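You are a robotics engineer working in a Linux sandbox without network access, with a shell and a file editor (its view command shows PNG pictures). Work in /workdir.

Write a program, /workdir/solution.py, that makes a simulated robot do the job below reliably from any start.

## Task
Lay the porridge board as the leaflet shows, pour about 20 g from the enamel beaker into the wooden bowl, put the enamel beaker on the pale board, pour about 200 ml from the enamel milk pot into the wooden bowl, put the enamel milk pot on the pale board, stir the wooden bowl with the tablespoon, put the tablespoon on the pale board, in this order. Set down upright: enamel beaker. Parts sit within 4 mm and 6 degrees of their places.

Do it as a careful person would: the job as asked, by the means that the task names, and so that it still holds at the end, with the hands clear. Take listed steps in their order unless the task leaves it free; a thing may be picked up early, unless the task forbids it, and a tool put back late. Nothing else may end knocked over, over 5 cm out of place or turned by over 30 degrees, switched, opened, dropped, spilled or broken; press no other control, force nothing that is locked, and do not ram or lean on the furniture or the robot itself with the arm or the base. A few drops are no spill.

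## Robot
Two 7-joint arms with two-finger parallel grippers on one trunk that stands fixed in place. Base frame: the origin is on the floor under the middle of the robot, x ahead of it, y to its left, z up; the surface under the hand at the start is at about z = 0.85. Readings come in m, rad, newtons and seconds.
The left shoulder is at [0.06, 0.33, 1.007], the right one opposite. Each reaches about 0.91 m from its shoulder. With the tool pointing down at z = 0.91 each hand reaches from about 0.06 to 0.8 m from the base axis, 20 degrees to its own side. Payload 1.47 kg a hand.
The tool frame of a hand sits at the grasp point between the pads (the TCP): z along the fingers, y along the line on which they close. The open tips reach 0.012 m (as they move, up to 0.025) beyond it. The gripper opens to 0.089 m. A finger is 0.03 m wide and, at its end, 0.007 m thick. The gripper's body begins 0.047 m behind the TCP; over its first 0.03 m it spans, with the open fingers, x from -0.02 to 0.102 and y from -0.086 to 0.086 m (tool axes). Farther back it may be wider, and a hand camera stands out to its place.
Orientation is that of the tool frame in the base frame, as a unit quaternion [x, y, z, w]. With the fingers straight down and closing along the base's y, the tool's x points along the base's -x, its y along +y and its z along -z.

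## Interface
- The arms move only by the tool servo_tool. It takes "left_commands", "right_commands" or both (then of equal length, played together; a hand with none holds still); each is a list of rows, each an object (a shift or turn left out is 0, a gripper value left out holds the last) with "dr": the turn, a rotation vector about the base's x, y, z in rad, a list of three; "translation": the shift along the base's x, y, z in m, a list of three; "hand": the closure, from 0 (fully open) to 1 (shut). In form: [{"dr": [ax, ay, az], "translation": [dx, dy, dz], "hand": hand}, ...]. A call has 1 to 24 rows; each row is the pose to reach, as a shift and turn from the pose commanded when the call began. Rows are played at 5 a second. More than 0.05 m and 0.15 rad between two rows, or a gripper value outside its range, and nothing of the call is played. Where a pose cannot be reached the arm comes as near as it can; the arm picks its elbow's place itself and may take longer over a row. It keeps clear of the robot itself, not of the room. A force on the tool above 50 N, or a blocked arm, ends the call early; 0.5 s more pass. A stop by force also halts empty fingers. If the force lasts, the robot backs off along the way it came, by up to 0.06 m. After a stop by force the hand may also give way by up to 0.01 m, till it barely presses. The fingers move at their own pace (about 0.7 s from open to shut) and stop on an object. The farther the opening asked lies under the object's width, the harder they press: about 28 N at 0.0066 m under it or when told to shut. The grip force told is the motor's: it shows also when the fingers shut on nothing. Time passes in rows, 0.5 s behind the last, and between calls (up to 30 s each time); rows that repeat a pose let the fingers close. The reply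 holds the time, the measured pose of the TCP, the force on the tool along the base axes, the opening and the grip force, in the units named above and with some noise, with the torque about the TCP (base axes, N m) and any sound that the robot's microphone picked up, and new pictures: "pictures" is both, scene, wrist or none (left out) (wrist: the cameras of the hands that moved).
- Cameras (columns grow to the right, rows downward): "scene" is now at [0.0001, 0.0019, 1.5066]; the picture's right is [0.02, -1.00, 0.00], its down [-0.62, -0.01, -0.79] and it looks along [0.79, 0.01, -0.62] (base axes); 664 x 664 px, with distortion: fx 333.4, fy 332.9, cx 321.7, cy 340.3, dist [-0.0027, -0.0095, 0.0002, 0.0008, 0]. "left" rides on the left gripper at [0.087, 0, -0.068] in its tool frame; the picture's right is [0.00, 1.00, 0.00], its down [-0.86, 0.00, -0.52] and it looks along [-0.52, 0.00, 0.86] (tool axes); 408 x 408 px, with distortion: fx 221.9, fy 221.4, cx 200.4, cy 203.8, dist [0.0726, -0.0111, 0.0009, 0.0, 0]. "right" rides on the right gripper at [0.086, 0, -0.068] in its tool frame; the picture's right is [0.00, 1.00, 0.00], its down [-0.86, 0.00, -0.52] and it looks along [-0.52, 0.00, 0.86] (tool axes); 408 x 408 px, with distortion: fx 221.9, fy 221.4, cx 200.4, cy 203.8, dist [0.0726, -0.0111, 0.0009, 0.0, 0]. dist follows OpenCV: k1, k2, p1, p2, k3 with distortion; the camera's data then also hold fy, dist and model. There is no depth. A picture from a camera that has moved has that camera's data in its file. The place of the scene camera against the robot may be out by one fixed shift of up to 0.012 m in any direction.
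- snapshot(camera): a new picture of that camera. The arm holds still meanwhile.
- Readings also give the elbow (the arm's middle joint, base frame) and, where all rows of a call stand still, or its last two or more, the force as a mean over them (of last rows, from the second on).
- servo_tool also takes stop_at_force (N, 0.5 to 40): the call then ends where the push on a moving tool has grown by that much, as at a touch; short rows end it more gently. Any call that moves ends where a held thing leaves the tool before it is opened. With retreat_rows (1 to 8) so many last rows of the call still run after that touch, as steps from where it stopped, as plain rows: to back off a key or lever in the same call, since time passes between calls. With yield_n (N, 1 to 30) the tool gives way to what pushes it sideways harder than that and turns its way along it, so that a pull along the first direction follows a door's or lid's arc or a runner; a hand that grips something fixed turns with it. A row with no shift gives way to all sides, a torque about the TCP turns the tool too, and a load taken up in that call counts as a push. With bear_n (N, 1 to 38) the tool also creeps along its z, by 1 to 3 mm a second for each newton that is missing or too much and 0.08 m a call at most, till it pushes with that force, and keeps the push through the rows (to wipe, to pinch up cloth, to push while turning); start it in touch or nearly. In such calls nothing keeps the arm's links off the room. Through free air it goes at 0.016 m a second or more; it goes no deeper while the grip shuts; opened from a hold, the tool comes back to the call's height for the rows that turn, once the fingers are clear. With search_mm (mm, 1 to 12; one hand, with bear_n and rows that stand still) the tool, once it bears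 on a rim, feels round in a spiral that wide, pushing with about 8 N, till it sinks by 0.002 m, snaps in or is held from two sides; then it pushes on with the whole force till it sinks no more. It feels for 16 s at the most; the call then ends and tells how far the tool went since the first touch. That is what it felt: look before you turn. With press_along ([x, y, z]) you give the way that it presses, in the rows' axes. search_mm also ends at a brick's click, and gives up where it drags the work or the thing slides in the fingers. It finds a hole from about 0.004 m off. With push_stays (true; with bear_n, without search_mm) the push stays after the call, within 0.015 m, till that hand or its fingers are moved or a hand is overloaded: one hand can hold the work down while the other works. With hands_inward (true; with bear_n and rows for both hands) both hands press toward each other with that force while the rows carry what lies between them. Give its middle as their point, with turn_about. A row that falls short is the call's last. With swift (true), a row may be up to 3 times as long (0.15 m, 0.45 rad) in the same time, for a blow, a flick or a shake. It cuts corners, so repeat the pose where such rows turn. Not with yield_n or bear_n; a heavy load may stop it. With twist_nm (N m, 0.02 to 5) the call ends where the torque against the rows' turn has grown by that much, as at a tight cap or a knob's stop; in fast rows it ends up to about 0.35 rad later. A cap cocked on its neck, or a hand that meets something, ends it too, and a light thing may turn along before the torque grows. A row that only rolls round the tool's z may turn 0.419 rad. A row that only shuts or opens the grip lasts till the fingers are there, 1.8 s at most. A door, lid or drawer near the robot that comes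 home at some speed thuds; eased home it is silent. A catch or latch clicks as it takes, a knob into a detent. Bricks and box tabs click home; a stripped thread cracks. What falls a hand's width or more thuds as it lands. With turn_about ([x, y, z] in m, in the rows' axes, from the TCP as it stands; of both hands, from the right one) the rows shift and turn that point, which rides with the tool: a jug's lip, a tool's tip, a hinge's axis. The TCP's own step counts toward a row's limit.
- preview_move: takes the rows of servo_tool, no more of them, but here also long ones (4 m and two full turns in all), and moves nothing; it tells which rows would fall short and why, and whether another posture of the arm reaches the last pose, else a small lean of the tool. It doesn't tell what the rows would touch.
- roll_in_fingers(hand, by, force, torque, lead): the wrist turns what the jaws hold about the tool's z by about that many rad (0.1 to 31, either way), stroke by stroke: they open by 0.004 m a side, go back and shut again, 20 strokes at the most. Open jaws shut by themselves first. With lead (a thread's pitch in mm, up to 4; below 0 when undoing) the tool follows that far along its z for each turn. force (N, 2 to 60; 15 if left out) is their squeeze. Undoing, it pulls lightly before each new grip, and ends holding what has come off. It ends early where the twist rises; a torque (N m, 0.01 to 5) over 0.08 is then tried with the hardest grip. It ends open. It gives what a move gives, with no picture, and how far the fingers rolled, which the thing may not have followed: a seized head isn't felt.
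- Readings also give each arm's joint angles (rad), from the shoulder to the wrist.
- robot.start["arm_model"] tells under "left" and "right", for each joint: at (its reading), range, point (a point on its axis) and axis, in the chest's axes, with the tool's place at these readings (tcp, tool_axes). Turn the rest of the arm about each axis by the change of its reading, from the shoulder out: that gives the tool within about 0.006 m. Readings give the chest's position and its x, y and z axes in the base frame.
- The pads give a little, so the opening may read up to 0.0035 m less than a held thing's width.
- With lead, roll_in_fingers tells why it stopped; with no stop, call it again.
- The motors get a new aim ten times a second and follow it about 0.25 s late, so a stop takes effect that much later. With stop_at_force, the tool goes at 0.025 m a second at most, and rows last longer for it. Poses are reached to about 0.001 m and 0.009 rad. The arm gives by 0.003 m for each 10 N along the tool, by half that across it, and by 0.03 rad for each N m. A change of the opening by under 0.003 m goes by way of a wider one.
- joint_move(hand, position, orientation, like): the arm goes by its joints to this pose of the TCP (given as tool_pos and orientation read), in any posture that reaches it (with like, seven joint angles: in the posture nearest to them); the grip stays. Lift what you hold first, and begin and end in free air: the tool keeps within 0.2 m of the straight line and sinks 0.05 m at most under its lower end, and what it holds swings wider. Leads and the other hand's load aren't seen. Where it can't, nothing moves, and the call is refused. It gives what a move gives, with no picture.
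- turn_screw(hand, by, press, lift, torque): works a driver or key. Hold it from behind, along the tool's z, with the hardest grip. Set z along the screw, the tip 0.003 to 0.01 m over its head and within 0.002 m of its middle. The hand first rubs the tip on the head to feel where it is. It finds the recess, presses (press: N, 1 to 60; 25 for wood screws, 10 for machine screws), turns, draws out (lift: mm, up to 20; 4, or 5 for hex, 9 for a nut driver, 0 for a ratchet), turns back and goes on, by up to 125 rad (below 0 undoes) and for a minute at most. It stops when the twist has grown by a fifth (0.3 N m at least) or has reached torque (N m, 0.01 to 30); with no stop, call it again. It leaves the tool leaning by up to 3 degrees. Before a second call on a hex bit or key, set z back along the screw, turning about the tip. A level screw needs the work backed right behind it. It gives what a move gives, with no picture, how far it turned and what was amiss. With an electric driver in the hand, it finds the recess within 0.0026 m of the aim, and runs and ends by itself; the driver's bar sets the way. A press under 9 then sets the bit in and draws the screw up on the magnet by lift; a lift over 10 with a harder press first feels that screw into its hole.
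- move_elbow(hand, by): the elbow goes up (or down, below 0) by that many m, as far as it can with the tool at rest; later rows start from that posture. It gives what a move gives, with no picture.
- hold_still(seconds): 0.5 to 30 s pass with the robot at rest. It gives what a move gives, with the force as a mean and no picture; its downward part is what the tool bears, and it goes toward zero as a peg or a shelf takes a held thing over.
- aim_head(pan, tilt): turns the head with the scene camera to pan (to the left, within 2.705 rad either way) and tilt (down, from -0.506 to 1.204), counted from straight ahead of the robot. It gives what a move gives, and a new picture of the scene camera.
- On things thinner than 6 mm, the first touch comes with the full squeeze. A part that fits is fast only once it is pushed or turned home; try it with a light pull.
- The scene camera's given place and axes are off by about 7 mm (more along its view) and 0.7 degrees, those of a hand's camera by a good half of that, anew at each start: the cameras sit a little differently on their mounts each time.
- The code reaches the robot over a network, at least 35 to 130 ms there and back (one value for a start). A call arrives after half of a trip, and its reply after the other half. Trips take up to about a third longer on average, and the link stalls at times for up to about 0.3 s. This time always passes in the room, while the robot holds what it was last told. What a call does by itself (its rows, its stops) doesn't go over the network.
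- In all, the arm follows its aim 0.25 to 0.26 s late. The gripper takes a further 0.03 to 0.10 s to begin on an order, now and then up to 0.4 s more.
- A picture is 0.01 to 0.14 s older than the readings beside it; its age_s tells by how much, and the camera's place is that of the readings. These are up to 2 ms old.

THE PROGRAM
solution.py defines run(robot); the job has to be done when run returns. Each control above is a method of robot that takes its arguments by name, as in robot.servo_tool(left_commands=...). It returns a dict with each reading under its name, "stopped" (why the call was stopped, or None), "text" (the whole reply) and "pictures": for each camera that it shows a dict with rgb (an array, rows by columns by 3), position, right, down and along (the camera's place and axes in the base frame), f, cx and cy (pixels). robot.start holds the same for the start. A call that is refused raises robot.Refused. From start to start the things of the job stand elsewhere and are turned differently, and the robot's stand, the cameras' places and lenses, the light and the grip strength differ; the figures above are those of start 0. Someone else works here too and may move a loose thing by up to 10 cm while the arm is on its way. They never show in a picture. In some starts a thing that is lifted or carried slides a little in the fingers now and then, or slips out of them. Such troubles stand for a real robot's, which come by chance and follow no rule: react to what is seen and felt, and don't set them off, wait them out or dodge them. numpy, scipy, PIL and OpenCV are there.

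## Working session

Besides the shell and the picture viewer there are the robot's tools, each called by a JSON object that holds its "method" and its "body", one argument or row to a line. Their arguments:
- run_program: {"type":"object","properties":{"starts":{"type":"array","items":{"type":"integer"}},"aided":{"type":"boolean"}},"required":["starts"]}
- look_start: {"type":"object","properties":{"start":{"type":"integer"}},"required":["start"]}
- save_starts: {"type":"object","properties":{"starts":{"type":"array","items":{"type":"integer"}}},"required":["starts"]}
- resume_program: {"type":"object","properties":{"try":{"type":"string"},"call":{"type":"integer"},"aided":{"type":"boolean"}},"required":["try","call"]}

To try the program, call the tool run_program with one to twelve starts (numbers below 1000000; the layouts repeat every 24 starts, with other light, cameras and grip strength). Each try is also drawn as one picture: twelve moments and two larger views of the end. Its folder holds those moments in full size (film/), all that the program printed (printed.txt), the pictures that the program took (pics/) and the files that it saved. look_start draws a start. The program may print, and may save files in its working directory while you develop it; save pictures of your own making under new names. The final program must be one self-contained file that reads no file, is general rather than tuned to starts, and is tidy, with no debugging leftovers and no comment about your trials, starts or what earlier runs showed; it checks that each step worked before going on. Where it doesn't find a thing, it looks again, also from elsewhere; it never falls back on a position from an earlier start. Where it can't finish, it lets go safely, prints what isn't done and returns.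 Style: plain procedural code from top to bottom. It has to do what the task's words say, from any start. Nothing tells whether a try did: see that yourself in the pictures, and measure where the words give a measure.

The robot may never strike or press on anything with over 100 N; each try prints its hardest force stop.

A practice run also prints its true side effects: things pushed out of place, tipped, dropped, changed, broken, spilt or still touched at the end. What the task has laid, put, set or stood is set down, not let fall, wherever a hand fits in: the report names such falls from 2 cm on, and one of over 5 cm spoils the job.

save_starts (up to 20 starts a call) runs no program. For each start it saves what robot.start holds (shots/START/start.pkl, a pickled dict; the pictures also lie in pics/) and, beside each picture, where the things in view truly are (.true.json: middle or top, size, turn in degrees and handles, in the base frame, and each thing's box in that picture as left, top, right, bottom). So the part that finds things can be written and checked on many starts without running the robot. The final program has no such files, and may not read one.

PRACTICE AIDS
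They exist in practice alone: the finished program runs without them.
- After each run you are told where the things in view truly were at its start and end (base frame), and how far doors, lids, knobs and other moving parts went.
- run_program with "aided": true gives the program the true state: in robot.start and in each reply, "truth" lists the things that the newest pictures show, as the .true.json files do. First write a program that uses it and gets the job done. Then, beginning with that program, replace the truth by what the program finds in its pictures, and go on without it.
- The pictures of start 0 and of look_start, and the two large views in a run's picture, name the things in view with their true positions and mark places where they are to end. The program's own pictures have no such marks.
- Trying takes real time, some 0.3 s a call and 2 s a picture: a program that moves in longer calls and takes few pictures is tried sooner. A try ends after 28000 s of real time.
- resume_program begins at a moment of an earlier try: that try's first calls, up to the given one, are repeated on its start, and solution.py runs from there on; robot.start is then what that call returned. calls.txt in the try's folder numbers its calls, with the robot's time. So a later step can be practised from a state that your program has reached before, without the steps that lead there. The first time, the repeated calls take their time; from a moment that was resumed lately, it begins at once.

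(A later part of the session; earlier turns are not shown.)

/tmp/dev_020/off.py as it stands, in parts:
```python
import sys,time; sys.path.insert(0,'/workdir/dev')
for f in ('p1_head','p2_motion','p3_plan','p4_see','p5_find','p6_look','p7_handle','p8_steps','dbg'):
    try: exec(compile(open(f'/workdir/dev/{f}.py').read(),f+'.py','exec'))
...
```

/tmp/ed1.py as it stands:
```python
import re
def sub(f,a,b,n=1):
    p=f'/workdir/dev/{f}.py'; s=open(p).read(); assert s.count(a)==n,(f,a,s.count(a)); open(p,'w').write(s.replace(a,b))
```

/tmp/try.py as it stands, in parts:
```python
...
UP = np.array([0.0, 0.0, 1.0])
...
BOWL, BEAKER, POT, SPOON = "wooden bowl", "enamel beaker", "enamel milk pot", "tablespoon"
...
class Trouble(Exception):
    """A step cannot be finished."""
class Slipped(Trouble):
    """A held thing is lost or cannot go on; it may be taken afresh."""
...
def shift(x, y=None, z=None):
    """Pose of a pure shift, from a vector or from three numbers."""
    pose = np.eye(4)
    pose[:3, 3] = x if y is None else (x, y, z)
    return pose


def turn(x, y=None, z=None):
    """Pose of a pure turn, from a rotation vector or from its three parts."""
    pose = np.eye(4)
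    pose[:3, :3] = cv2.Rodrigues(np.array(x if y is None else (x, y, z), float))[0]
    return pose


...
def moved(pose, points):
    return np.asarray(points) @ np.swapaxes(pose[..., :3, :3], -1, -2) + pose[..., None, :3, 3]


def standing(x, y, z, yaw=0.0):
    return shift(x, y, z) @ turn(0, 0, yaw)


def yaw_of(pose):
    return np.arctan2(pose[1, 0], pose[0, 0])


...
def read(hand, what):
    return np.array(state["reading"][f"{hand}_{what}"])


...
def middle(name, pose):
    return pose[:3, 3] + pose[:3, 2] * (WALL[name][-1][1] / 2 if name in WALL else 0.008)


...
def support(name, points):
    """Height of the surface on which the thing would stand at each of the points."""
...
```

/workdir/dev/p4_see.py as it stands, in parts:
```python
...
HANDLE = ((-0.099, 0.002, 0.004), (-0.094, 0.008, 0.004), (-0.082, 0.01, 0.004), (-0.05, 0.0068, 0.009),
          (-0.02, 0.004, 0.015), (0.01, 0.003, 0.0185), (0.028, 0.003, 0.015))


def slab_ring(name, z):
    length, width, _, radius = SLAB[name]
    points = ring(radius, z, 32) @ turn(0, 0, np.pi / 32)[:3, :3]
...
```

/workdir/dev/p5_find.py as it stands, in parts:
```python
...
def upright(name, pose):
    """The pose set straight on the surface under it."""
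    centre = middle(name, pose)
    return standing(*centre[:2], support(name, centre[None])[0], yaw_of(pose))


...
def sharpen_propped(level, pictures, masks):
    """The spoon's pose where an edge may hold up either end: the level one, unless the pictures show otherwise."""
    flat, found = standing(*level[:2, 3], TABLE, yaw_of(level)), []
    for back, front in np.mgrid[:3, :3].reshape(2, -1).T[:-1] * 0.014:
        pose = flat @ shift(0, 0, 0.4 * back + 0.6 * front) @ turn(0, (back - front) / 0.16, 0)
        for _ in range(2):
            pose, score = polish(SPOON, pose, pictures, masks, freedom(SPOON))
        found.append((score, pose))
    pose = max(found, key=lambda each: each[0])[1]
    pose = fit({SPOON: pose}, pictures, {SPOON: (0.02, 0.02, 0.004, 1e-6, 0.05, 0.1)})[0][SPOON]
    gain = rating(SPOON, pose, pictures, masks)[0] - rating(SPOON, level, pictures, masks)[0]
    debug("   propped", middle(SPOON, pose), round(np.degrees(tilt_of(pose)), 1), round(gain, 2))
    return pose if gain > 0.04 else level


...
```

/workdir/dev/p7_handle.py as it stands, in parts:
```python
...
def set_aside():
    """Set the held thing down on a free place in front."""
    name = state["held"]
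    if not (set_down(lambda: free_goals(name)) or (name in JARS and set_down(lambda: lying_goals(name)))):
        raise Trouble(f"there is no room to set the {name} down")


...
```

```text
[392 650|825] grasped tablespoon 0.0164 [-0.0004 -0.0016  0.0015] | err mm [-0.1  0.7  0.3] yaw 20/20 tilt 6.7/6
[393 650|825]    picture 117 left 393 note_looks
[395 651|827]    picture 118 left 395 check_hold
[395 651|827] hold tablespoon best 0.0 0.0000 0.82 still 0.82
[395 651|827]    width 0.0164 | err mm [-1.   0.   2.1] yaw 20/20 tilt 6.6/6
[395 651|827] TAKEN
[396 651|829]    picture 119 scene 396 keep_track
[396 651|829] no way left tablespoon 216 216
TROUBLE there is no room to set the tablespoon down
wall 828.9162783622742 cpu 98.350769211

start 109: the program ran to its end; ended at 313 s after 279 calls; force stops 0; side effects: none; picture: runs/022_start109/film.png
truly, at the start (base frame, m): porridge board middle [0.467, 0.079, 0.858], turned 14.0 degrees; wooden bowl middle [0.491, 0.315, 0.882], turned -81.0 degrees; raspberry jar middle [0.791, 0.162, 0.887], turned 88.0 degrees; hazelnut jar middle [0.697, 0.058, 0.881], turned 30.0 degrees; enamel beaker middle [0.653, -0.139, 0.893], turned 39.0 degrees; pale board top [0.727, 0.243, 0.861], turned -88.0 degrees; enamel milk pot middle [0.503, -0.171, 0.9], turned 96.0 degrees; tablespoon middle [0.577, -0.3, 0.859], turned -179.0 degrees
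truly, at the end (base frame, m): porridge board middle [0.467, 0.08, 0.858], turned 14.0 degrees; wooden bowl middle [0.429, 0.069, 0.889], turned -96.0 degrees; raspberry jar middle [0.546, 0.144, 0.883], turned 1.0 degrees; hazelnut jar middle [0.697, 0.058, 0.881], turned 30.0 degrees; enamel beaker middle [0.653, -0.139, 0.893], turned 39.0 degrees; pale board top [0.727, 0.243, 0.861], turned -88.0 degrees; enamel milk pot middle [0.503, -0.171, 0.9], turned 96.0 degrees; tablespoon middle [0.577, -0.3, 0.859], turned -179.0 degrees; pale board middle [0.727, 0.243, 0.855], turned -88.0 degrees
truly, parts that move: left hot plate heat dial turns from 210 (shut) to 0 (open) degrees: 210 at the start, 210 to 210 on the way, 210 at the end
mm [ 1.1  0.5 -0. ] yaw -150/1 tilt 0.0/0
[183 290|447]    picture 63 left 183 note_looks
[185 292|450]    picture 64 left 185 check_hold
[185 292|450] hold raspberry jar best 0.0 0.0013 0.83 still 0.83
[185 292|450]    width 0.0481 | err mm [0.1 0.9 0.5] yaw -150/1 tilt 0.1/0
[186 292|452]    picture 65 scene 186 keep_track
[186 292|452]    there? porridge board scene 0.86 0.78
[186 292|452] chose left raspberry jar cost 0.55 room 0.025 arm 0.173 margin 0.56 jerk 0.11 reach 0.506 own 0.34 of 36
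[188 296|457]    picture 66 left 188 check_hold
[188 296|457] hold raspberry jar best 0.0 0.0000 0.73 still 0.73
[188 296|457]    width 0.0481 | err mm [ 0.6  1.  -0.1] yaw -150/1 tilt 0.1/0
[189 296|459]    picture 67 scene 189 keep_track
[189 296|459]    there? porridge board scene 0.86 0.78
[191 298|462]    picture 68 left 191 check_hold
[191 298|462] hold raspberry jar best 0.0 0.0000 0.77 still 0.77
[191 298|462]    width 0.0481 | err mm [ 0.2  0.5 -0. ] yaw -151/0 tilt 0.1/0
[194 302|467]    stopped: servo_tool stopped in row 9 (left hand): the force on the tool changed by as much as was asked; the commanded pose now lies on the row's line, as far along as the tool got
[194 302|467] move ended left stopped in row 9 (left hand): the force on the tool changed by as much as was asked; the commanded pose now lies on the row's line, as far along as the tool got 0.02274558024905443 [ 0.426  0.253 -0.213  1.946  0.475  1.019 -1.885] 
[194 302|467] lowered raspberry jar 0.0001 [0.     0.0007] True
[196 304|470] chose left None cost 0.79 room 0.047 arm 0.182 margin 0.21 jerk 0.14 reach 0.167 own 0.30 of 33
[198 308|472]    picture 69 left 198 look
[198 308|473]    lean 1.5 0.91 0.9
[198 308|473]    rated raspberry jar 1 0.97 0.72 [0.5475 0.1434 0.883 ] -150 0
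[198 308|473] chose left None cost 0.86 room 0.042 arm 0.145 margin 0.18 jerk 0.30 reach 0.269 own 0.33 of 19
[200 310|476]    picture 70 left 200 look
[200 310|476] chose left None cost 1.92 room 0.022 arm 0.149 margin 0.28 jerk 0.27 reach 0.298 own 0.28 of 14
[202 313|480]    picture 71 left 202 look
[202 313|480]    lean 0.6 0.82 0.81
[202 313|480]    rated raspberry jar 3 0.97 0.72 [0.5472 0.1438 0.883 ] -150 0
[202 313|480] located raspberry jar | err mm [ 1.2 -0.2  0. ] yaw -150/1 tilt 0.0/0
[202 313|480] in place? raspberry jar True [0.0932 0.0423 0.007 ] | err mm [ 1.2 -0.2  0. ] yaw -150/1 tilt 0.0/0 | err mm [ 0.7 -0.6  0. ] yaw 15/14 tilt 0.0/0
[202 313|480] PUT
wall 480.2692642211914 cpu 41.007948718

start 114: the program ran to its end; ended at 639 s after 422 calls; force stops 0; side effects: none; picture: runs/022_start114/film.png
truly, at the start (base frame, m): porridge board middle [0.511, 0.07, 0.858], turned -89.0 degrees; wooden bowl middle [0.498, 0.318, 0.882], turned -173.0 degrees; raspberry jar middle [0.735, 0.3, 0.887], turned -92.0 degrees; hazelnut jar middle [0.698, 0.093, 0.887], turned 65.0 degrees; enamel beaker middle [0.682, -0.072, 0.893], turned -120.0 degrees; pale board top [0.72, 0.235, 0.861], turned -90.0 degrees; enamel milk pot middle [0.562, -0.189, 0.9], turned -3.0 degrees; tablespoon middle [0.585, -0.356, 0.859], turned -175.0 degrees
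truly, at the end (base frame, m): porridge board middle [0.511, 0.07, 0.858], turned -89.0 degrees; wooden bowl middle [0.51, 0.109, 0.889], turned -174.0 degrees; raspberry jar middle [0.735, 0.3, 0.887], turned -92.0 degrees; hazelnut jar middle [0.698, 0.093, 0.887], turned 65.0 degrees; enamel beaker middle [0.682, -0.072, 0.893], turned -120.0 degrees; pale board top [0.72, 0.235, 0.861], turned -90.0 degrees; enamel milk pot middle [0.562, -0.189, 0.9], turned -3.0 degrees; tablespoon middle [0.553, -0.079, 0.866], turned -153.0 degrees; porridge leaflet middle [0.842, -0.143, 0.983], turned -90.0 degrees; pale board middle [0.72, 0.235, 0.855], turned -90.0 degrees; strawberry middle [0.613, 0.572, 0.889], turned -154.0 degrees
truly, parts that move: left hot plate heat dial turns from 210 (shut) to 0 (open) degrees: 210 at the start, 210 to 210 on the way, 210 at the end; kitchen scale tare button slides from 0 (shut) to 2 (open) mm: -0 at the start, -0 to -0 on the way, -0 at the end; right hot plate heat dial turns from 210 (shut) to 0 (open) degrees: 210 at the start, 210 to 210 on the way, 210 at the end
512 own 0.21 of 19
[228 618|966] chose left tablespoon cost 3.45 room 0.013 arm 0.183 margin 0.18 jerk 0.14 reach 0.512 own 0.20 of 20
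[228 618|968] chose left tablespoon cost 4.44 room 0.012 arm 0.182 margin 0.17 jerk 0.18 reach 0.580 own 0.20 of 1
[228 618|970] chose left tablespoon cost 3.59 room 0.013 arm 0.147 margin 0.17 jerk 0.18 reach 0.536 own 0.16 of 21
[228 618|972] chose left tablespoon cost 4.34 room 0.012 arm 0.186 margin 0.18 jerk 0.14 reach 0.537 own 0.20 of 5
[228 618|974] chose left tablespoon cost 3.07 room 0.013 arm 0.169 margin 0.36 jerk 0.27 reach 0.536 own 0.14 of 61
[228 618|974] chose right None cost 0.15 room 0.037 arm 0.229 margin 0.65 jerk 0.11 reach 0.333 own 0.20 of 36
[230 630|978]    picture 90 right 230 look
[230 630|978]    rated tablespoon 1 0.72 0.72 [ 0.5536 -0.0782  0.858 ] -153 0
[230 630|978]    rated tablespoon 1 0.56 0.72 [ 0.5531 -0.0773  0.858 ] 23 0
[230 630|982]    rated tablespoon 1 0.71 0.67 [ 0.5535 -0.0782  0.858 ] -153 0
[230 630|982]    rated tablespoon 1 0.57 0.67 [ 0.5061 -0.081   0.858 ] 3 0
[230 630|982]    rated tablespoon 1 0.6 0.67 [ 0.5518 -0.0797  0.858 ] 25 0
[230 630|985] chose right None cost 0.63 room 0.029 arm 0.206 margin 0.70 jerk 0.12 reach 0.371 own 0.27 of 24
[232 636|988]    picture 91 right 232 look
[232 636|988] chose right None cost 0.76 room 0.030 arm 0.207 margin 0.64 jerk 0.20 reach 0.353 own 0.16 of 25
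[234 639|991]    picture 92 right 234 look
[234 639|992]    propped [ 0.5528 -0.0775  0.8649] 5.1 0.01
[234 639|992]    rated tablespoon 3 0.69 0.72 [ 0.5535 -0.0783  0.858 ] -153 0
[234 639|993]    propped [ 0.5537 -0.0792  0.8583] 4.2 -0.02
[234 639|993]    rated tablespoon 3 0.59 0.72 [ 0.554  -0.0803  0.858 ] 27 0
[234 639|1003]    propped [ 0.5527 -0.0775  0.8646] 5.0 0.01
[234 639|1003]    rated tablespoon 3 0.69 0.51 [ 0.5535 -0.0782  0.858 ] -153 0
[234 639|1004]    propped [ 0.5528 -0.0775  0.8649] 5.1 0.01
[234 639|1004]    rated tablespoon 3 0.69 0.51 [ 0.5535 -0.0783  0.858 ] -153 0
[234 639|1004]    propped [ 0.5233 -0.08    0.8564] 2.3 0.0
[234 639|1005]    rated tablespoon 3 0.59 0.67 [ 0.5243 -0.0799  0.858 ] 177 0
[234 639|1005]    propped [0.5147 0.0102 0.8775] 6.0 -0.02
[234 639|1005]    rated tablespoon 3 0.59 0.66 [0.5156 0.0142 0.874 ] -45 0
[234 639|1005]    there? tablespoon right 0.68 0.87
[234 639|1005] located tablespoon | err mm [ 0.5  0.7 -6.5] yaw -153/-153 tilt 0.0/6
TROUBLE the tablespoon could not be taken
wall 1005.1836938858032 cpu 330.860007544

start 115: the program ran to its end; ended at 181 s after 165 calls; force stops 0; side effects: none; picture: runs/022_start115/film.png
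truly, at the start (base frame, m): porridge board middle [0.52, 0.045, 0.858], turned -94.0 degrees; wooden bowl middle [0.506, 0.309, 0.882], turned 163.0 degrees; raspberry jar middle [0.654, 0.295, 0.887], turned -32.0 degrees; hazelnut jar middle [0.747, 0.163, 0.887], turned 179.0 degrees; enamel beaker middle [0.654, -0.217, 0.893], turned 60.0 degrees; pale board top [0.725, 0.244, 0.861], turned -91.0 degrees; enamel milk pot middle [0.47, -0.213, 0.9], turned -61.0 degrees; tablespoon middle [0.533, -0.362, 0.859], turned 2.0 degrees
truly, at the end (base frame, m): porridge board middle [0.52, 0.045, 0.858], turned -94.0 degrees; wooden bowl middle [0.523, 0.083, 0.889], turned 161.0 degrees; raspberry jar middle [0.654, 0.295, 0.887], turned -32.0 degrees; hazelnut jar middle [0.747, 0.163, 0.887], turned 179.0 degrees; enamel beaker middle [0.654, -0.217, 0.893], turned 60.0 degrees; pale board top [0.725, 0.244, 0.861], turned -91.0 degrees; enamel milk pot middle [0.47, -0.213, 0.9], turned -61.0 degrees; tablespoon middle [0.3, 0.099, 0.859], turned 0.0 degrees
truly, parts that move: left hot plate heat dial turns from 210 (shut) to 0 (open) degrees: 210 at the start, 210 to 210 on the way, 210 at the end
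88]    propped [0.4273 0.1908 0.8562] 0.8 0.0
[102 156|288]    rated tablespoon 3 0.83 0.72 [0.4271 0.1908 0.858 ] 19 0
[102 156|289]    propped [0.4271 0.19   0.8609] 5.9 0.02
[102 156|289]    rated tablespoon 3 0.67 0.72 [0.4289 0.1903 0.858 ] -159 0
[102 156|289] located tablespoon | err mm [-0.9  0.8  0.5] yaw 19/20 tilt 0.0/1
[102 156|291] chose left tablespoon cost 2.77 room 0.013 arm 0.181 margin 0.43 jerk 0.18 reach 0.548 own 0.15 of 83
[104 159|293]    picture 41 left 104 grasp
[104 159|293]    still there? tablespoon 0.73 0.74 | err mm [-0.9  0.8  0.5] yaw 19/20 tilt 0.0/1
[108 165|299] grasped tablespoon 0.0168 [-0.0001 -0.0005 -0.0004] | err mm [-0.9  0.8  0.5] yaw 19/20 tilt 0.0/1
[109 165|301]    picture 42 left 109 note_looks
[111 166|303]    picture 43 left 111 check_hold
[111 166|303] hold tablespoon best -6.0 0.0013 0.63 still 0.56
[111 166|303]    width 0.0168 | err mm [-1.  -0.1  7.5] yaw 19/19 tilt 0.1/7
[111 166|303] TAKEN
[112 166|305]    picture 44 scene 112 keep_track
[112 166|305]    there? porridge board scene 0.80 0.68
[112 166|306] chose left tablespoon cost 1.97 room 0.041 arm 0.184 margin 0.33 jerk 0.16 reach 0.320 own 0.15 of 48
[114 169|311]    picture 45 left 114 check_hold
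[114 169|311] hold tablespoon best -24.0 0.0075 0.52 still 0.38
[114 169|311]    width 0.0168 | err mm [-0.5  0.3  1.5] yaw 0/0 tilt 23.7/26
[115 169|313]    picture 46 scene 115 keep_track
[115 169|314]    there? porridge board scene 0.76 0.63
[115 169|314]    there? wooden bowl scene 0.71 0.59
[115 169|315] chose left tablespoon cost 2.30 room 0.041 arm 0.093 margin 0.19 jerk 0.16 reach 0.285 own 0.14 of 32
[117 172|319]    picture 47 left 117 check_hold
[117 172|319] hold tablespoon best -3.0 0.0013 0.60 still 0.55
[117 172|319]    width 0.0168 | err mm [-0.6 -0.1  3.4] yaw -0/0 tilt 0.3/5
[118 172|322]    picture 48 scene 118 keep_track
[118 172|322]    there? porridge board scene 0.87 0.81
[121 178|334]    stopped: servo_tool stopped in row 13 (left hand): the force on the tool changed by as much as was asked; the commanded pose now lies on the row's line, as far along as the tool got
[121 178|334] move ended left stopped in row 13 (left hand): the force on the tool changed by as much as was asked; the commanded pose now lies on the row's line, as far along as the tool got 0.019620397549489216 [ 0.696 -0.826  0.723  3.049 -0.262  0.574  1.501] 
[121 178|334] lowered tablespoon -0.0022 [-0.0011 -0.0009] True
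wall 338.98798274993896 cpu 33.466635121

start 119: the program ran to its end; ended at 264 s after 240 calls; force stops 0; side effects: none; picture: runs/022_start119/film.png
truly, at the start (base frame, m): porridge board middle [0.53, -0.05, 0.858], turned -90.0 degrees; wooden bowl middle [0.479, 0.206, 0.882], turned -4.0 degrees; raspberry jar middle [0.689, 0.247, 0.887], turned 57.0 degrees; hazelnut jar middle [0.754, 0.136, 0.887], turned -10.0 degrees; enamel beaker middle [0.653, -0.285, 0.893], turned 159.0 degrees; pale board top [0.727, 0.139, 0.861], turned -92.0 degrees; enamel milk pot middle [0.52, -0.265, 0.9], turned 90.0 degrees; tablespoon middle [0.564, -0.413, 0.859], turned 165.0 degrees
truly, at the end (base frame, m): porridge board middle [0.53, -0.05, 0.858], turned -90.0 degrees; wooden bowl middle [0.53, -0.01, 0.889], turned -5.0 degrees; raspberry jar middle [0.689, 0.247, 0.887], turned 57.0 degrees; hazelnut jar middle [0.754, 0.136, 0.887], turned -10.0 degrees; enamel beaker middle [0.653, -0.285, 0.893], turned 159.0 degrees; pale board top [0.727, 0.139, 0.861], turned -92.0 degrees; enamel milk pot middle [0.52, -0.265, 0.9], turned 90.0 degrees; tablespoon middle [0.375, 0.111, 0.859], turned -68.0 degrees; strawberry middle [0.613, 0.472, 0.889], turned -154.0 degrees; strawberry middle [0.617, 0.504, 0.888], turned -86.0 degrees; cereal bowl middle [0.64, 0.48, 0.893], turned -90.0 degrees; strawberry middle [0.632, 0.499, 0.909], turned -66.0 degrees; pale board middle [0.727, 0.139, 0.855], turned -92.0 degrees; strawberry middle [0.632, 0.525, 0.896], turned -30.0 degrees
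truly, parts that move: left hot plate heat dial turns from 210 (shut) to 0 (open) degrees: 210 at the start, 210 to 210 on the way, 210 at the end; kitchen scale tare button slides from 0 (shut) to 2 (open) mm: -0 at the start, -0 to -0 on the way, -0 at the end; right hot plate heat dial turns from 210 (shut) to 0 (open) degrees: 210 at the start, 210 to 210 on the way, 210 at the end
 reach 0.572 own 0.18 of 57
[153 231|401] chose left tablespoon cost 4.14 room 0.012 arm 0.165 margin 0.27 jerk 0.16 reach 0.555 own 0.20 of 25
[153 231|402] chose left tablespoon cost 3.81 room 0.013 arm 0.182 margin 0.10 jerk 0.17 reach 0.572 own 0.21 of 27
[153 231|404] chose left tablespoon cost 3.53 room 0.013 arm 0.181 margin 0.21 jerk 0.19 reach 0.572 own 0.19 of 27
[153 231|406] chose left tablespoon cost 3.87 room 0.013 arm 0.184 margin 0.08 jerk 0.17 reach 0.562 own 0.21 of 26
[153 231|408] chose left tablespoon cost 3.47 room 0.013 arm 0.186 margin 0.21 jerk 0.15 reach 0.562 own 0.21 of 56
[153 231|410] chose right tablespoon cost 3.21 room 0.020 arm 0.133 margin 0.93 jerk 0.16 reach 0.579 own 0.20 of 40
[153 231|410] chose right None cost 0.12 room 0.044 arm 0.219 margin 0.59 jerk 0.12 reach 0.306 own 0.20 of 34
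[155 243|413]    picture 53 right 155 look
[155 243|413]    rated tablespoon 1 0.8 0.72 [ 0.5742 -0.4238  0.858 ] 164 0
[155 243|413]    rated tablespoon 1 0.58 0.72 [ 0.5702 -0.4225  0.858 ] -11 0
[155 243|413] chose right None cost 0.18 room 0.045 arm 0.220 margin 0.53 jerk 0.16 reach 0.307 own 0.26 of 32
[157 245|416]    picture 54 right 157 look
[157 245|417] chose right None cost 0.82 room 0.026 arm 0.183 margin 0.44 jerk 0.25 reach 0.327 own 0.16 of 25
[159 248|420]    picture 55 right 159 look
[159 248|420]    rated tablespoon 3 0.76 0.72 [ 0.5742 -0.424   0.858 ] 164 0
[159 248|420]    rated tablespoon 3 0.59 0.72 [ 0.5672 -0.4297  0.858 ] -9 0
[159 248|420] located tablespoon | err mm [ 0.2 -1.   0.5] yaw 164/164 tilt 0.0/0
[159 248|422] chose right tablespoon cost 3.47 room 0.019 arm 0.143 margin 0.69 jerk 0.23 reach 0.579 own 0.18 of 74
[161 251|424]    picture 56 right 161 grasp
[161 251|424]    still there? tablespoon 0.68 0.69 | err mm [ 0.2 -1.   0.5] yaw 164/164 tilt 0.0/0
[165 256|428] grasped tablespoon 0.0164 [-0.0004 -0.0007  0.0002] | err mm [ 0.2 -1.   0.5] yaw 164/164 tilt 0.0/0
[166 256|429]    picture 57 right 166 note_looks
[168 257|431]    picture 58 right 168 check_hold
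[168 257|431] hold tablespoon best 0.0 0.0000 0.75 still 0.75
[168 257|431]    width 0.0164 | err mm [ 0.4 -0.1  0.8] yaw 164/164 tilt 0.4/1
[169 257|433]    picture 59 scene 169 keep_track
[169 257|433]    there? porridge board scene 0.91 0.86
[169 257|433] chose right tablespoon cost 3.37 room 0.009 arm 0.176 margin 1.17 jerk 0.18 reach 0.579 own 0.23 of 7
TROUBLE the tablespoon is not in the fingers
wall 439.59831047058105 cpu 45.939458657
```

```bash
cd /workdir && for k in 108; do echo == $k; sed -n '/LAID/,$p' runs/022_start$k/printed.txt | grep -v "None cost\|picture\|   there?\|rated\|propped" | cut -c1-200 | head -90; done
```

```text
== 108
[106 152|279] LAID tablespoon [ 0.4345 -0.0392  0.8823]
[112 158|290] located tablespoon | err mm [ 3.5 -1.5  6.5] yaw 7/5 tilt 0.0/6
[115 163|299] chose left tablespoon cost 3.35 room 0.013 arm 0.176 margin 0.74 jerk 0.19 reach 0.527 own 0.11 of 97
[121 172|312] located tablespoon | err mm [1.8 1.6 6.5] yaw 3/5 tilt 0.0/6
[121 172|314] chose left tablespoon cost 3.31 room 0.013 arm 0.176 margin 0.49 jerk 0.26 reach 0.527 own 0.11 of 96
[123 176|316]    still there? tablespoon 0.66 0.67 | err mm [1.8 1.6 6.5] yaw 3/5 tilt 0.0/6
[135 192|335] located tablespoon | err mm [1.8 1.5 6.5] yaw 3/5 tilt 0.0/6
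[135 192|338] chose left tablespoon cost 3.41 room 0.013 arm 0.165 margin 0.42 jerk 0.21 reach 0.561 own 0.18 of 95
[148 217|362] located tablespoon | err mm [2.1 1.6 6.5] yaw 2/4 tilt 0.0/6
[148 217|364] chose left tablespoon cost 4.58 room 0.013 arm 0.115 margin 0.48 jerk 0.33 reach 0.591 own 0.07 of 95
[150 224|369] chose left tablespoon cost 4.71 room 0.013 arm 0.113 margin 0.54 jerk 0.22 reach 0.571 own 0.06 of 93
[160 243|388] chose left tablespoon cost 3.97 room 0.013 arm 0.114 margin 0.62 jerk 0.19 reach 0.526 own 0.21 of 65
[166 254|397] located tablespoon | err mm [2.1 1.6 6.5] yaw 2/4 tilt 0.0/6
[166 254|400] chose left tablespoon cost 4.05 room 0.013 arm 0.112 margin 0.39 jerk 0.28 reach 0.526 own 0.20 of 65
[168 260|405]    still there? tablespoon 0.56 0.65 | err mm [2.1 1.6 6.5] yaw 2/4 tilt 0.0/6
[174 270|419] located tablespoon | err mm [1.3 1.6 6.5] yaw 3/4 tilt 0.0/6
[174 270|422] chose left tablespoon cost 4.06 room 0.013 arm 0.112 margin 0.62 jerk 0.23 reach 0.525 own 0.16 of 65
[187 296|451] located tablespoon | err mm [-1.8  1.9  6.5] yaw 3/4 tilt 0.0/6
[187 296|454] chose left tablespoon cost 4.70 room 0.013 arm 0.176 margin 0.82 jerk 0.26 reach 0.527 own 0.13 of 95
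[189 301|459] chose left tablespoon cost 5.19 room 0.013 arm 0.176 margin 0.73 jerk 0.19 reach 0.527 own 0.11 of 96
[191 306|464]    still there? tablespoon 0.63 0.65 | err mm [-1.8  1.9  6.5] yaw 3/4 tilt 0.0/6
[200 319|480] chose left tablespoon cost 5.27 room 0.013 arm 0.190 margin 0.78 jerk 0.21 reach 0.518 own 0.16 of 97
[206 329|492] located tablespoon | err mm [2.  1.8 6.5] yaw 2/4 tilt 0.0/6
[206 329|495] chose left tablespoon cost 5.27 room 0.013 arm 0.190 margin 0.49 jerk 0.30 reach 0.518 own 0.14 of 94
[208 334|498]    still there? tablespoon 0.53 0.58 | err mm [2.  1.8 6.5] yaw 2/4 tilt 0.0/6
[220 351|519] located tablespoon | err mm [-1.2  2.   6.5] yaw 3/4 tilt 0.0/6
[220 351|521] chose left tablespoon cost 6.55 room 0.013 arm 0.115 margin 0.46 jerk 0.27 reach 0.591 own 0.06 of 87
[222 356|526] chose left tablespoon cost 6.71 room 0.013 arm 0.114 margin 0.54 jerk 0.22 reach 0.571 own 0.06 of 88
[224 362|530]    still there? tablespoon 0.71 0.79 | err mm [-1.2  2.   6.5] yaw 3/4 tilt 0.0/6
[236 379|545] located tablespoon | err mm [1.6 1.9 6.5] yaw 3/4 tilt 0.0/6
[236 379|547] chose left tablespoon cost 5.44 room 0.013 arm 0.168 margin 0.66 jerk 0.18 reach 0.561 own 0.17 of 73
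[246 399|565] chose left tablespoon cost 5.97 room 0.013 arm 0.114 margin 0.63 jerk 0.19 reach 0.525 own 0.21 of 87
[252 408|574] located tablespoon | err mm [1.6 1.7 6.5] yaw -1/0 tilt 0.0/6
[252 408|576] chose left tablespoon cost 6.08 room 0.013 arm 0.113 margin 0.39 jerk 0.28 reach 0.528 own 0.20 of 81
[254 415|580]    still there? tablespoon 0.60 0.67 | err mm [1.6 1.7 6.5] yaw -1/0 tilt 0.0/6
[266 436|600] located tablespoon | err mm [1.1 1.5 6.5] yaw -1/0 tilt 0.0/6
[266 436|602] chose left tablespoon cost 5.70 room 0.013 arm 0.172 margin 0.76 jerk 0.29 reach 0.586 own 0.12 of 94
[279 456|616] located tablespoon | err mm [1.6 1.7 6.5] yaw -1/0 tilt 0.0/6
[279 456|618] chose left tablespoon cost 6.69 room 0.013 arm 0.176 margin 0.82 jerk 0.25 reach 0.527 own 0.13 of 94
[281 461|622] chose left tablespoon cost 6.91 room 0.013 arm 0.176 margin 0.72 jerk 0.19 reach 0.527 own 0.13 of 96
[291 477|636] chose left tablespoon cost 7.28 room 0.013 arm 0.190 margin 0.77 jerk 0.24 reach 0.518 own 0.17 of 87
[297 486|646] located tablespoon | err mm [1.3 1.5 6.5] yaw -1/0 tilt 0.0/6
[297 486|649] chose left tablespoon cost 7.28 room 0.013 arm 0.190 margin 0.48 jerk 0.30 reach 0.518 own 0.15 of 88
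[299 491|651]    still there? tablespoon 0.55 0.58 | err mm [1.3 1.5 6.5] yaw -1/0 tilt 0.0/6
[311 506|669] located tablespoon | err mm [1.5 1.9 6.5] yaw -1/0 tilt 0.0/6
[311 506|671] chose left tablespoon cost 8.37 room 0.013 arm 0.112 margin 0.46 jerk 0.24 reach 0.591 own 0.07 of 87
[313 512|677] chose left tablespoon cost 8.54 room 0.013 arm 0.111 margin 0.52 jerk 0.21 reach 0.591 own 0.07 of 88
[326 533|700] located tablespoon | err mm [1.5 1.6 6.5] yaw -1/0 tilt 0.0/6
[326 533|703] chose left tablespoon cost 7.35 room 0.013 arm 0.174 margin 0.72 jerk 0.20 reach 0.586 own 0.13 of 77
[336 549|722] chose left tablespoon cost 8.90 room 0.013 arm 0.176 margin 0.73 jerk 0.19 reach 0.527 own 0.13 of 14
[342 560|735] located tablespoon | err mm [1.2 1.5 6.5] yaw -1/0 tilt 0.0/6
[342 560|739] chose left tablespoon cost 7.43 room 0.013 arm 0.167 margin 0.40 jerk 0.22 reach 0.561 own 0.19 of 54
[344 568|746]    still there? tablespoon 0.54 0.55 | err mm [1.2 1.5 6.5] yaw -1/0 tilt 0.0/6
[348 573|752]    stopped: servo_tool stopped in row 2 (left hand): the held thing left the tool; the commanded pose is now the measured one
[356 589|772] located tablespoon | err mm [0.6 2.2 6.5] yaw 19/20 tilt 0.0/6
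[356 589|774] chose left tablespoon cost 3.79 room 0.013 arm 0.177 margin 0.52 jerk 0.29 reach 0.527 own 0.09 of 94
[358 593|776]    still there? tablespoon 0.62 0.64 | err mm [0.6 2.2 6.5] yaw 19/20 tilt 0.0/6
[370 609|790] located tablespoon | err mm [0.3 2.9 6.5] yaw 18/20 tilt 0.0/6
[370 609|792] chose left tablespoon cost 5.27 room 0.013 arm 0.126 margin 0.52 jerk 0.33 reach 0.551 own 0.04 of 94
[380 627|806] chose left tablespoon cost 3.70 room 0.012 arm 0.168 margin 0.74 jerk 0.18 reach 0.561 own 0.21 of 73
[386 638|815] located tablespoon | err mm [-0.1  0.7  0.3] yaw 20/20 tilt 6.7/6
[386 638|817] chose left tablespoon cost 4.10 room 0.009 arm 0.162 margin 0.46 jerk 0.19 reach 0.561 own 0.19 of 88
[388 644|821]    still there? tablespoon 0.60 0.63 | err mm [-0.1  0.7  0.3] yaw 20/20 tilt 6.7/6
[392 650|825] grasped tablespoon 0.0164 [-0.0004 -0.0016  0.0015] | err mm [-0.1  0.7  0.3] yaw 20/20 tilt 6.7/6
[395 651|827] hold tablespoon best 0.0 0.0000 0.82 still 0.82
[395 651|827]    width 0.0164 | err mm [-1.   0.   2.1] yaw 20/20 tilt 6.6/6
[395 651|827] TAKEN
[396 651|829] no way left tablespoon 216 216
TROUBLE there is no room to set the tablespoon down
wall 828.9162783622742 cpu 98.350769211
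```

```bash
cd /workdir && for k in 114 96; do echo == $k; sed -n '/LAID/,$p' runs/022_start$k/printed.txt | grep -v "None cost\|picture\|   there?\|rated\|propped" | cut -c1-150 | awk '{k=$1$3$4$5; if(k!=p)print; p=k}' | head -42; done
```

```text
== 114
[120 184|291] LAID tablespoon [ 0.5495 -0.0782  0.8832]
[126 190|315] located tablespoon | err mm [ 0.9  0.7 -6.5] yaw -153/-153 tilt 0.0/6
[129 210|334] chose left tablespoon cost 4.14 room 0.012 arm 0.183 margin 0.27 jerk 0.19 reach 0.580 own 0.20 of 1
[135 231|382] located tablespoon | err mm [ 0.9  0.5 -6.5] yaw -153/-153 tilt 0.0/6
[138 247|400] chose left tablespoon cost 4.14 room 0.012 arm 0.183 margin 0.27 jerk 0.19 reach 0.580 own 0.20 of 1
[144 264|441] located tablespoon | err mm [ 1.   0.9 -6.5] yaw -153/-153 tilt 0.0/6
[147 282|460] chose left tablespoon cost 4.14 room 0.012 arm 0.183 margin 0.27 jerk 0.19 reach 0.580 own 0.20 of 1
[153 300|497] located tablespoon | err mm [ 0.7  0.4 -6.5] yaw -154/-153 tilt 0.0/6
[156 317|510] chose left tablespoon cost 4.14 room 0.012 arm 0.183 margin 0.27 jerk 0.19 reach 0.580 own 0.20 of 1
[162 340|550] located tablespoon | err mm [ 0.2  1.4 -6.5] yaw -153/-153 tilt 0.0/6
[165 356|563] chose left tablespoon cost 4.14 room 0.012 arm 0.183 margin 0.27 jerk 0.19 reach 0.580 own 0.20 of 1
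[171 378|608] located tablespoon | err mm [ 0.6  0.8 -6.5] yaw -153/-153 tilt 0.0/6
[174 394|625] chose left tablespoon cost 4.14 room 0.012 arm 0.183 margin 0.27 jerk 0.19 reach 0.580 own 0.20 of 1
[180 416|676] located tablespoon | err mm [ 1.   0.7 -6.5] yaw -154/-153 tilt 0.0/6
[183 432|696] chose left tablespoon cost 4.14 room 0.012 arm 0.183 margin 0.27 jerk 0.19 reach 0.580 own 0.20 of 1
[189 453|733] located tablespoon | err mm [ 0.8  0.8 -6.5] yaw -153/-153 tilt 0.0/6
[192 470|747] chose left tablespoon cost 4.14 room 0.012 arm 0.183 margin 0.27 jerk 0.19 reach 0.580 own 0.20 of 1
[198 492|785] located tablespoon | err mm [ 0.5  1.2 -6.5] yaw -153/-153 tilt 0.0/6
[201 508|799] chose left tablespoon cost 4.14 room 0.012 arm 0.183 margin 0.27 jerk 0.19 reach 0.580 own 0.20 of 1
[207 527|834] located tablespoon | err mm [ 0.6  0.8 -6.5] yaw -153/-153 tilt 0.0/6
[210 543|853] chose left tablespoon cost 4.14 room 0.012 arm 0.183 margin 0.27 jerk 0.19 reach 0.580 own 0.20 of 1
[216 565|896] located tablespoon | err mm [ 0.6  1.  -6.5] yaw -153/-153 tilt 0.0/6
[219 581|910] chose left tablespoon cost 4.14 room 0.012 arm 0.183 margin 0.27 jerk 0.19 reach 0.580 own 0.20 of 1
[225 602|947] located tablespoon | err mm [ 0.7  0.5 -6.5] yaw -154/-153 tilt 0.0/6
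[228 618|962] chose left tablespoon cost 4.14 room 0.012 arm 0.183 margin 0.27 jerk 0.19 reach 0.580 own 0.20 of 1
[234 639|1005] located tablespoon | err mm [ 0.5  0.7 -6.5] yaw -153/-153 tilt 0.0/6
TROUBLE the tablespoon could not be taken
wall 1005.1836938858032 cpu 330.860007544
== 96
[120 186|314] LAID tablespoon [ 0.5412 -0.0919  0.8819]
[126 196|346] located tablespoon | err mm [ 1.5 -0.1 -7.5] yaw -146/-146 tilt 0.0/6
[129 216|369] chose left tablespoon cost 4.10 room 0.012 arm 0.174 margin 0.27 jerk 0.17 reach 0.570 own 0.20 of 4
[135 235|396] located tablespoon | err mm [ 1.6  1.4 -7.5] yaw -145/-146 tilt 0.0/6
[138 240|405] chose left tablespoon cost 4.10 room 0.012 arm 0.174 margin 0.27 jerk 0.17 reach 0.570 own 0.20 of 4
[144 259|447] located tablespoon | err mm [ 3.  -0.5 -7.5] yaw -146/-146 tilt 0.0/6
[147 276|469] chose left tablespoon cost 4.10 room 0.012 arm 0.174 margin 0.27 jerk 0.17 reach 0.570 own 0.20 of 4
[153 295|500] located tablespoon | err mm [ 1.8 -0.4 -7.5] yaw -146/-146 tilt 0.0/6
[156 300|510] chose left tablespoon cost 4.10 room 0.012 arm 0.174 margin 0.27 jerk 0.17 reach 0.570 own 0.20 of 4
[162 322|559] located tablespoon | err mm [ 1.5  1.1 -7.5] yaw -145/-146 tilt 0.0/6
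[165 340|576] chose left tablespoon cost 4.10 room 0.012 arm 0.174 margin 0.27 jerk 0.17 reach 0.570 own 0.20 of 4
[171 357|614] located tablespoon | err mm [ 0.7 -0.1  0.5] yaw -145/-146 tilt 7.4/6
[174 376|629] chose left tablespoon cost 4.83 room 0.012 arm 0.063 margin 0.59 jerk 0.21 reach 0.596 own 0.15 of 50
[180 386|637] located tablespoon | err mm [0.5 0.4 0.3] yaw -145/-146 tilt 7.4/6
[180 386|640] chose left tablespoon cost 5.98 room 0.012 arm 0.073 margin 0.36 jerk 0.18 reach 0.591 own 0.09 of 40
[182 392|644] chose left tablespoon cost 4.27 room 0.013 arm 0.153 margin 0.81 jerk 0.34 reach 0.638 own 0.21 of 63
[184 398|648]    still there? tablespoon 0.67 0.67 | err mm [0.5 0.4 0.3] yaw -145/-146 tilt 7.4/6
[188 404|652] grasped tablespoon 0.0167 [ 0.0003 -0.     -0.    ] | err mm [0.5 0.4 0.3] yaw -145/-146 tilt 7.4/6
[190 405|653]    stopped: servo_tool stopped in row 2 (left hand): the held thing left the tool; the commanded pose is now the measured one
[190 405|653] move ended left stopped in row 2 (left hand): the held thing left the tool; the commanded pose is now the measured one 0.007601226621737
TROUBLE the tablespoon could not be carried all the way
wall 653.3888919353485 cpu 140.585770803
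```

```bash
cd /workdir && cat dev/off.py && cat > /tmp/e11.py <<'E'
exec(open('/tmp/ed1.py').read())
sub('p4_see','''          (-0.02, 0.004, 0.015), (0.01, 0.003, 0.0185), (0.028, 0.003, 0.015))
''','''          (-0.02, 0.004, 0.015), (0.01, 0.003, 0.0185), (0.028, 0.003, 0.015))
# Places along the spoon, and the height of its underside at each.
UNDERSIDE = ((-0.099, -0.082, -0.05, -0.02, 0.028, 0.045, 0.065, 0.085, 0.099),
             (0, 0, 0.005, 0.011, 0.011, 0.003, 0, 0.003, 0.012))
''')
sub('p5_find','''    """The pose set straight on the surface under it."""
    centre = middle(name, pose)
    return standing(*centre[:2], support(name, centre[None])[0], yaw_of(pose))
''','''    """The pose set straight on the surface under it; the spoon's sunk as low as the boards' edges let it."""
    centre = middle(name, pose)
    if name != SPOON:
        return standing(*centre[:2], support(name, centre[None])[0], yaw_of(pose))
    flat, along, slopes = standing(*centre[:2], 0, yaw_of(pose)), np.arange(-19, 20) / 200, np.arange(-60, 61) / 200
    floor = support(name, moved(flat, np.outer(along, (1, 0, 0)))) - np.interp(along, *UNDERSIDE)
    heights = (floor + np.outer(slopes, along)).max(1)
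    return shift(heights.min() * UP) @ flat @ turn(0, slopes[np.argmin(heights)], 0)
''')
sub('p5_find','''    """The spoon's pose where an edge may hold up either end: the level one, unless the pictures show otherwise."""''',
'''    """The spoon's pose where something may hold up either end: the given one, unless the pictures show otherwise."""''')
sub('p7_handle','''        raise Trouble(f"there is no room to set the {name} down")''','''        raise Slipped(f"there is no room to set the {name} down")''')
E
python /tmp/e11.py
```

```text
import sys,time; sys.path.insert(0,'/workdir/dev')
for f in ('p1_head','p2_motion','p3_plan','p4_see','p5_find','p6_look','p7_handle','p8_steps','dbg'):
    try: exec(compile(open(f'/workdir/dev/{f}.py').read(),f+'.py','exec'))
    except FileNotFoundError: pass
from data import *
from sheet import sheet
NAMES=(BOARD,PALE,BOWL,POT,RASPBERRY,HAZELNUT,BEAKER,SPOON)
class R0: start=pickle.load(open('/workdir/shots/0/start.pkl','rb'))
setup(R0)
def reset(): state['errors']={c:np.zeros(6) for c in ('left','right','scene')}; things.clear(); state['surroundings']=[]; state['failed']=[]
reset()
def dev(p):
    r=dict(R0.start)
    for h in HANDS:
        r[h+'_tool_pos']=p['tool'][h][:3,3]; r[h+'_orientation']=Rotation.from_matrix(p['tool'][h][:3,:3]).as_quat(); r[h+'_width']=p['width'][h]; r[h+'_joint angles']=p['joints'][h] if 'joints' in p else np.array([0,-2.,0,0.5,0,0,0])
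    state['reading']=r; q=develop(p,p['cam']); q['id']=p.get('id'); q['tag']=p['tag']; return q
def truth(p): return {t['name']:true_pose(t) for t in p['truth'] if t['name'] in NAMES}
def load(run): return pickle.load(open(f'/workdir/runs/{run}/log.pkl','rb'))[1]
def show(pic,poses,k=2,mask=None):
    im=np.clip(pic['rgb'],0,255).astype(np.uint8)
    if mask is not None: im=np.where(mask[...,None]>0,im,im//2+np.uint8([0,0,90]))
    im=cv2.resize(im,None,fx=k,fy=k,interpolation=cv2.INTER_CUBIC)
    for n,T in poses.items():
        v=lens(pic)@T
        if v[2,3]<0.02: continue
        for s in SHAPES[n]:
            for u,w in (pixels(v,outline(v,s,3)[0])+0.5)*k-0.5: cv2.circle(im,(int(round(u)),int(round(w))),0 if k>2 else 1,(0,255,0),-1)
    return im
def calibrate_true(pics,T):
    poses={n:T[n] for n in (BOARD,PALE) if n in T}
    old=dict(things); things.update(T)
    r=fit(poses,pics,{n:(1e-6,)*6 for n in poses},(.028,.02,.012,.006,.003,.003),sorted({p['camera'] for p in pics}))
    things.clear(); things.update(old); return r[1]
def tones_of(pic):
    logs=np.log(np.maximum(pic['rgb'],0)+8)
    tones = cv2.transform(logs, np.array([[1, -1, 0], [0, 1, -1], [1 / 3, 1 / 3, 1 / 3]]))
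    samples = tones[::4, ::4].reshape(-1, 3)
    samples = samples[samples[:, 2] >= min(np.log(60), np.median(samples[:, 2]))]
    grey = np.zeros(3)
    for spread in (0.12, 0.08, 0.05, 0.05):
        weights = np.exp(-0.5 * ((samples[:, :2] - grey[:2]) ** 2).sum(1) / spread ** 2) + 1e-9
        grey = weights @ samples / weights.sum()
    return tones-grey
_load=load
def load(run):
    P=_load(run)
    for p in P:
        if p['rgb'].ndim<3: p['rgb']=cv2.imdecode(p['rgb'],1)
        for h in HANDS:
            if isinstance(p['tool'][h],tuple):
                a,b=p['tool'][h]; T=np.eye(4); T[:3,3]=a; T[:3,:3]=b if np.ndim(b)==2 else (b.as_matrix() if hasattr(b,'as_matrix') else Rotation.from_quat(b).as_matrix()); p['tool'][h]=T
    return P

def recall(p):
    things.clear(); things.update(p['things']); state.update(errors=dict(p['errors']),held=p['held'],hand=p['hand'],grip=p['grip'],surroundings=p['surroundings']); return dev(p)
```

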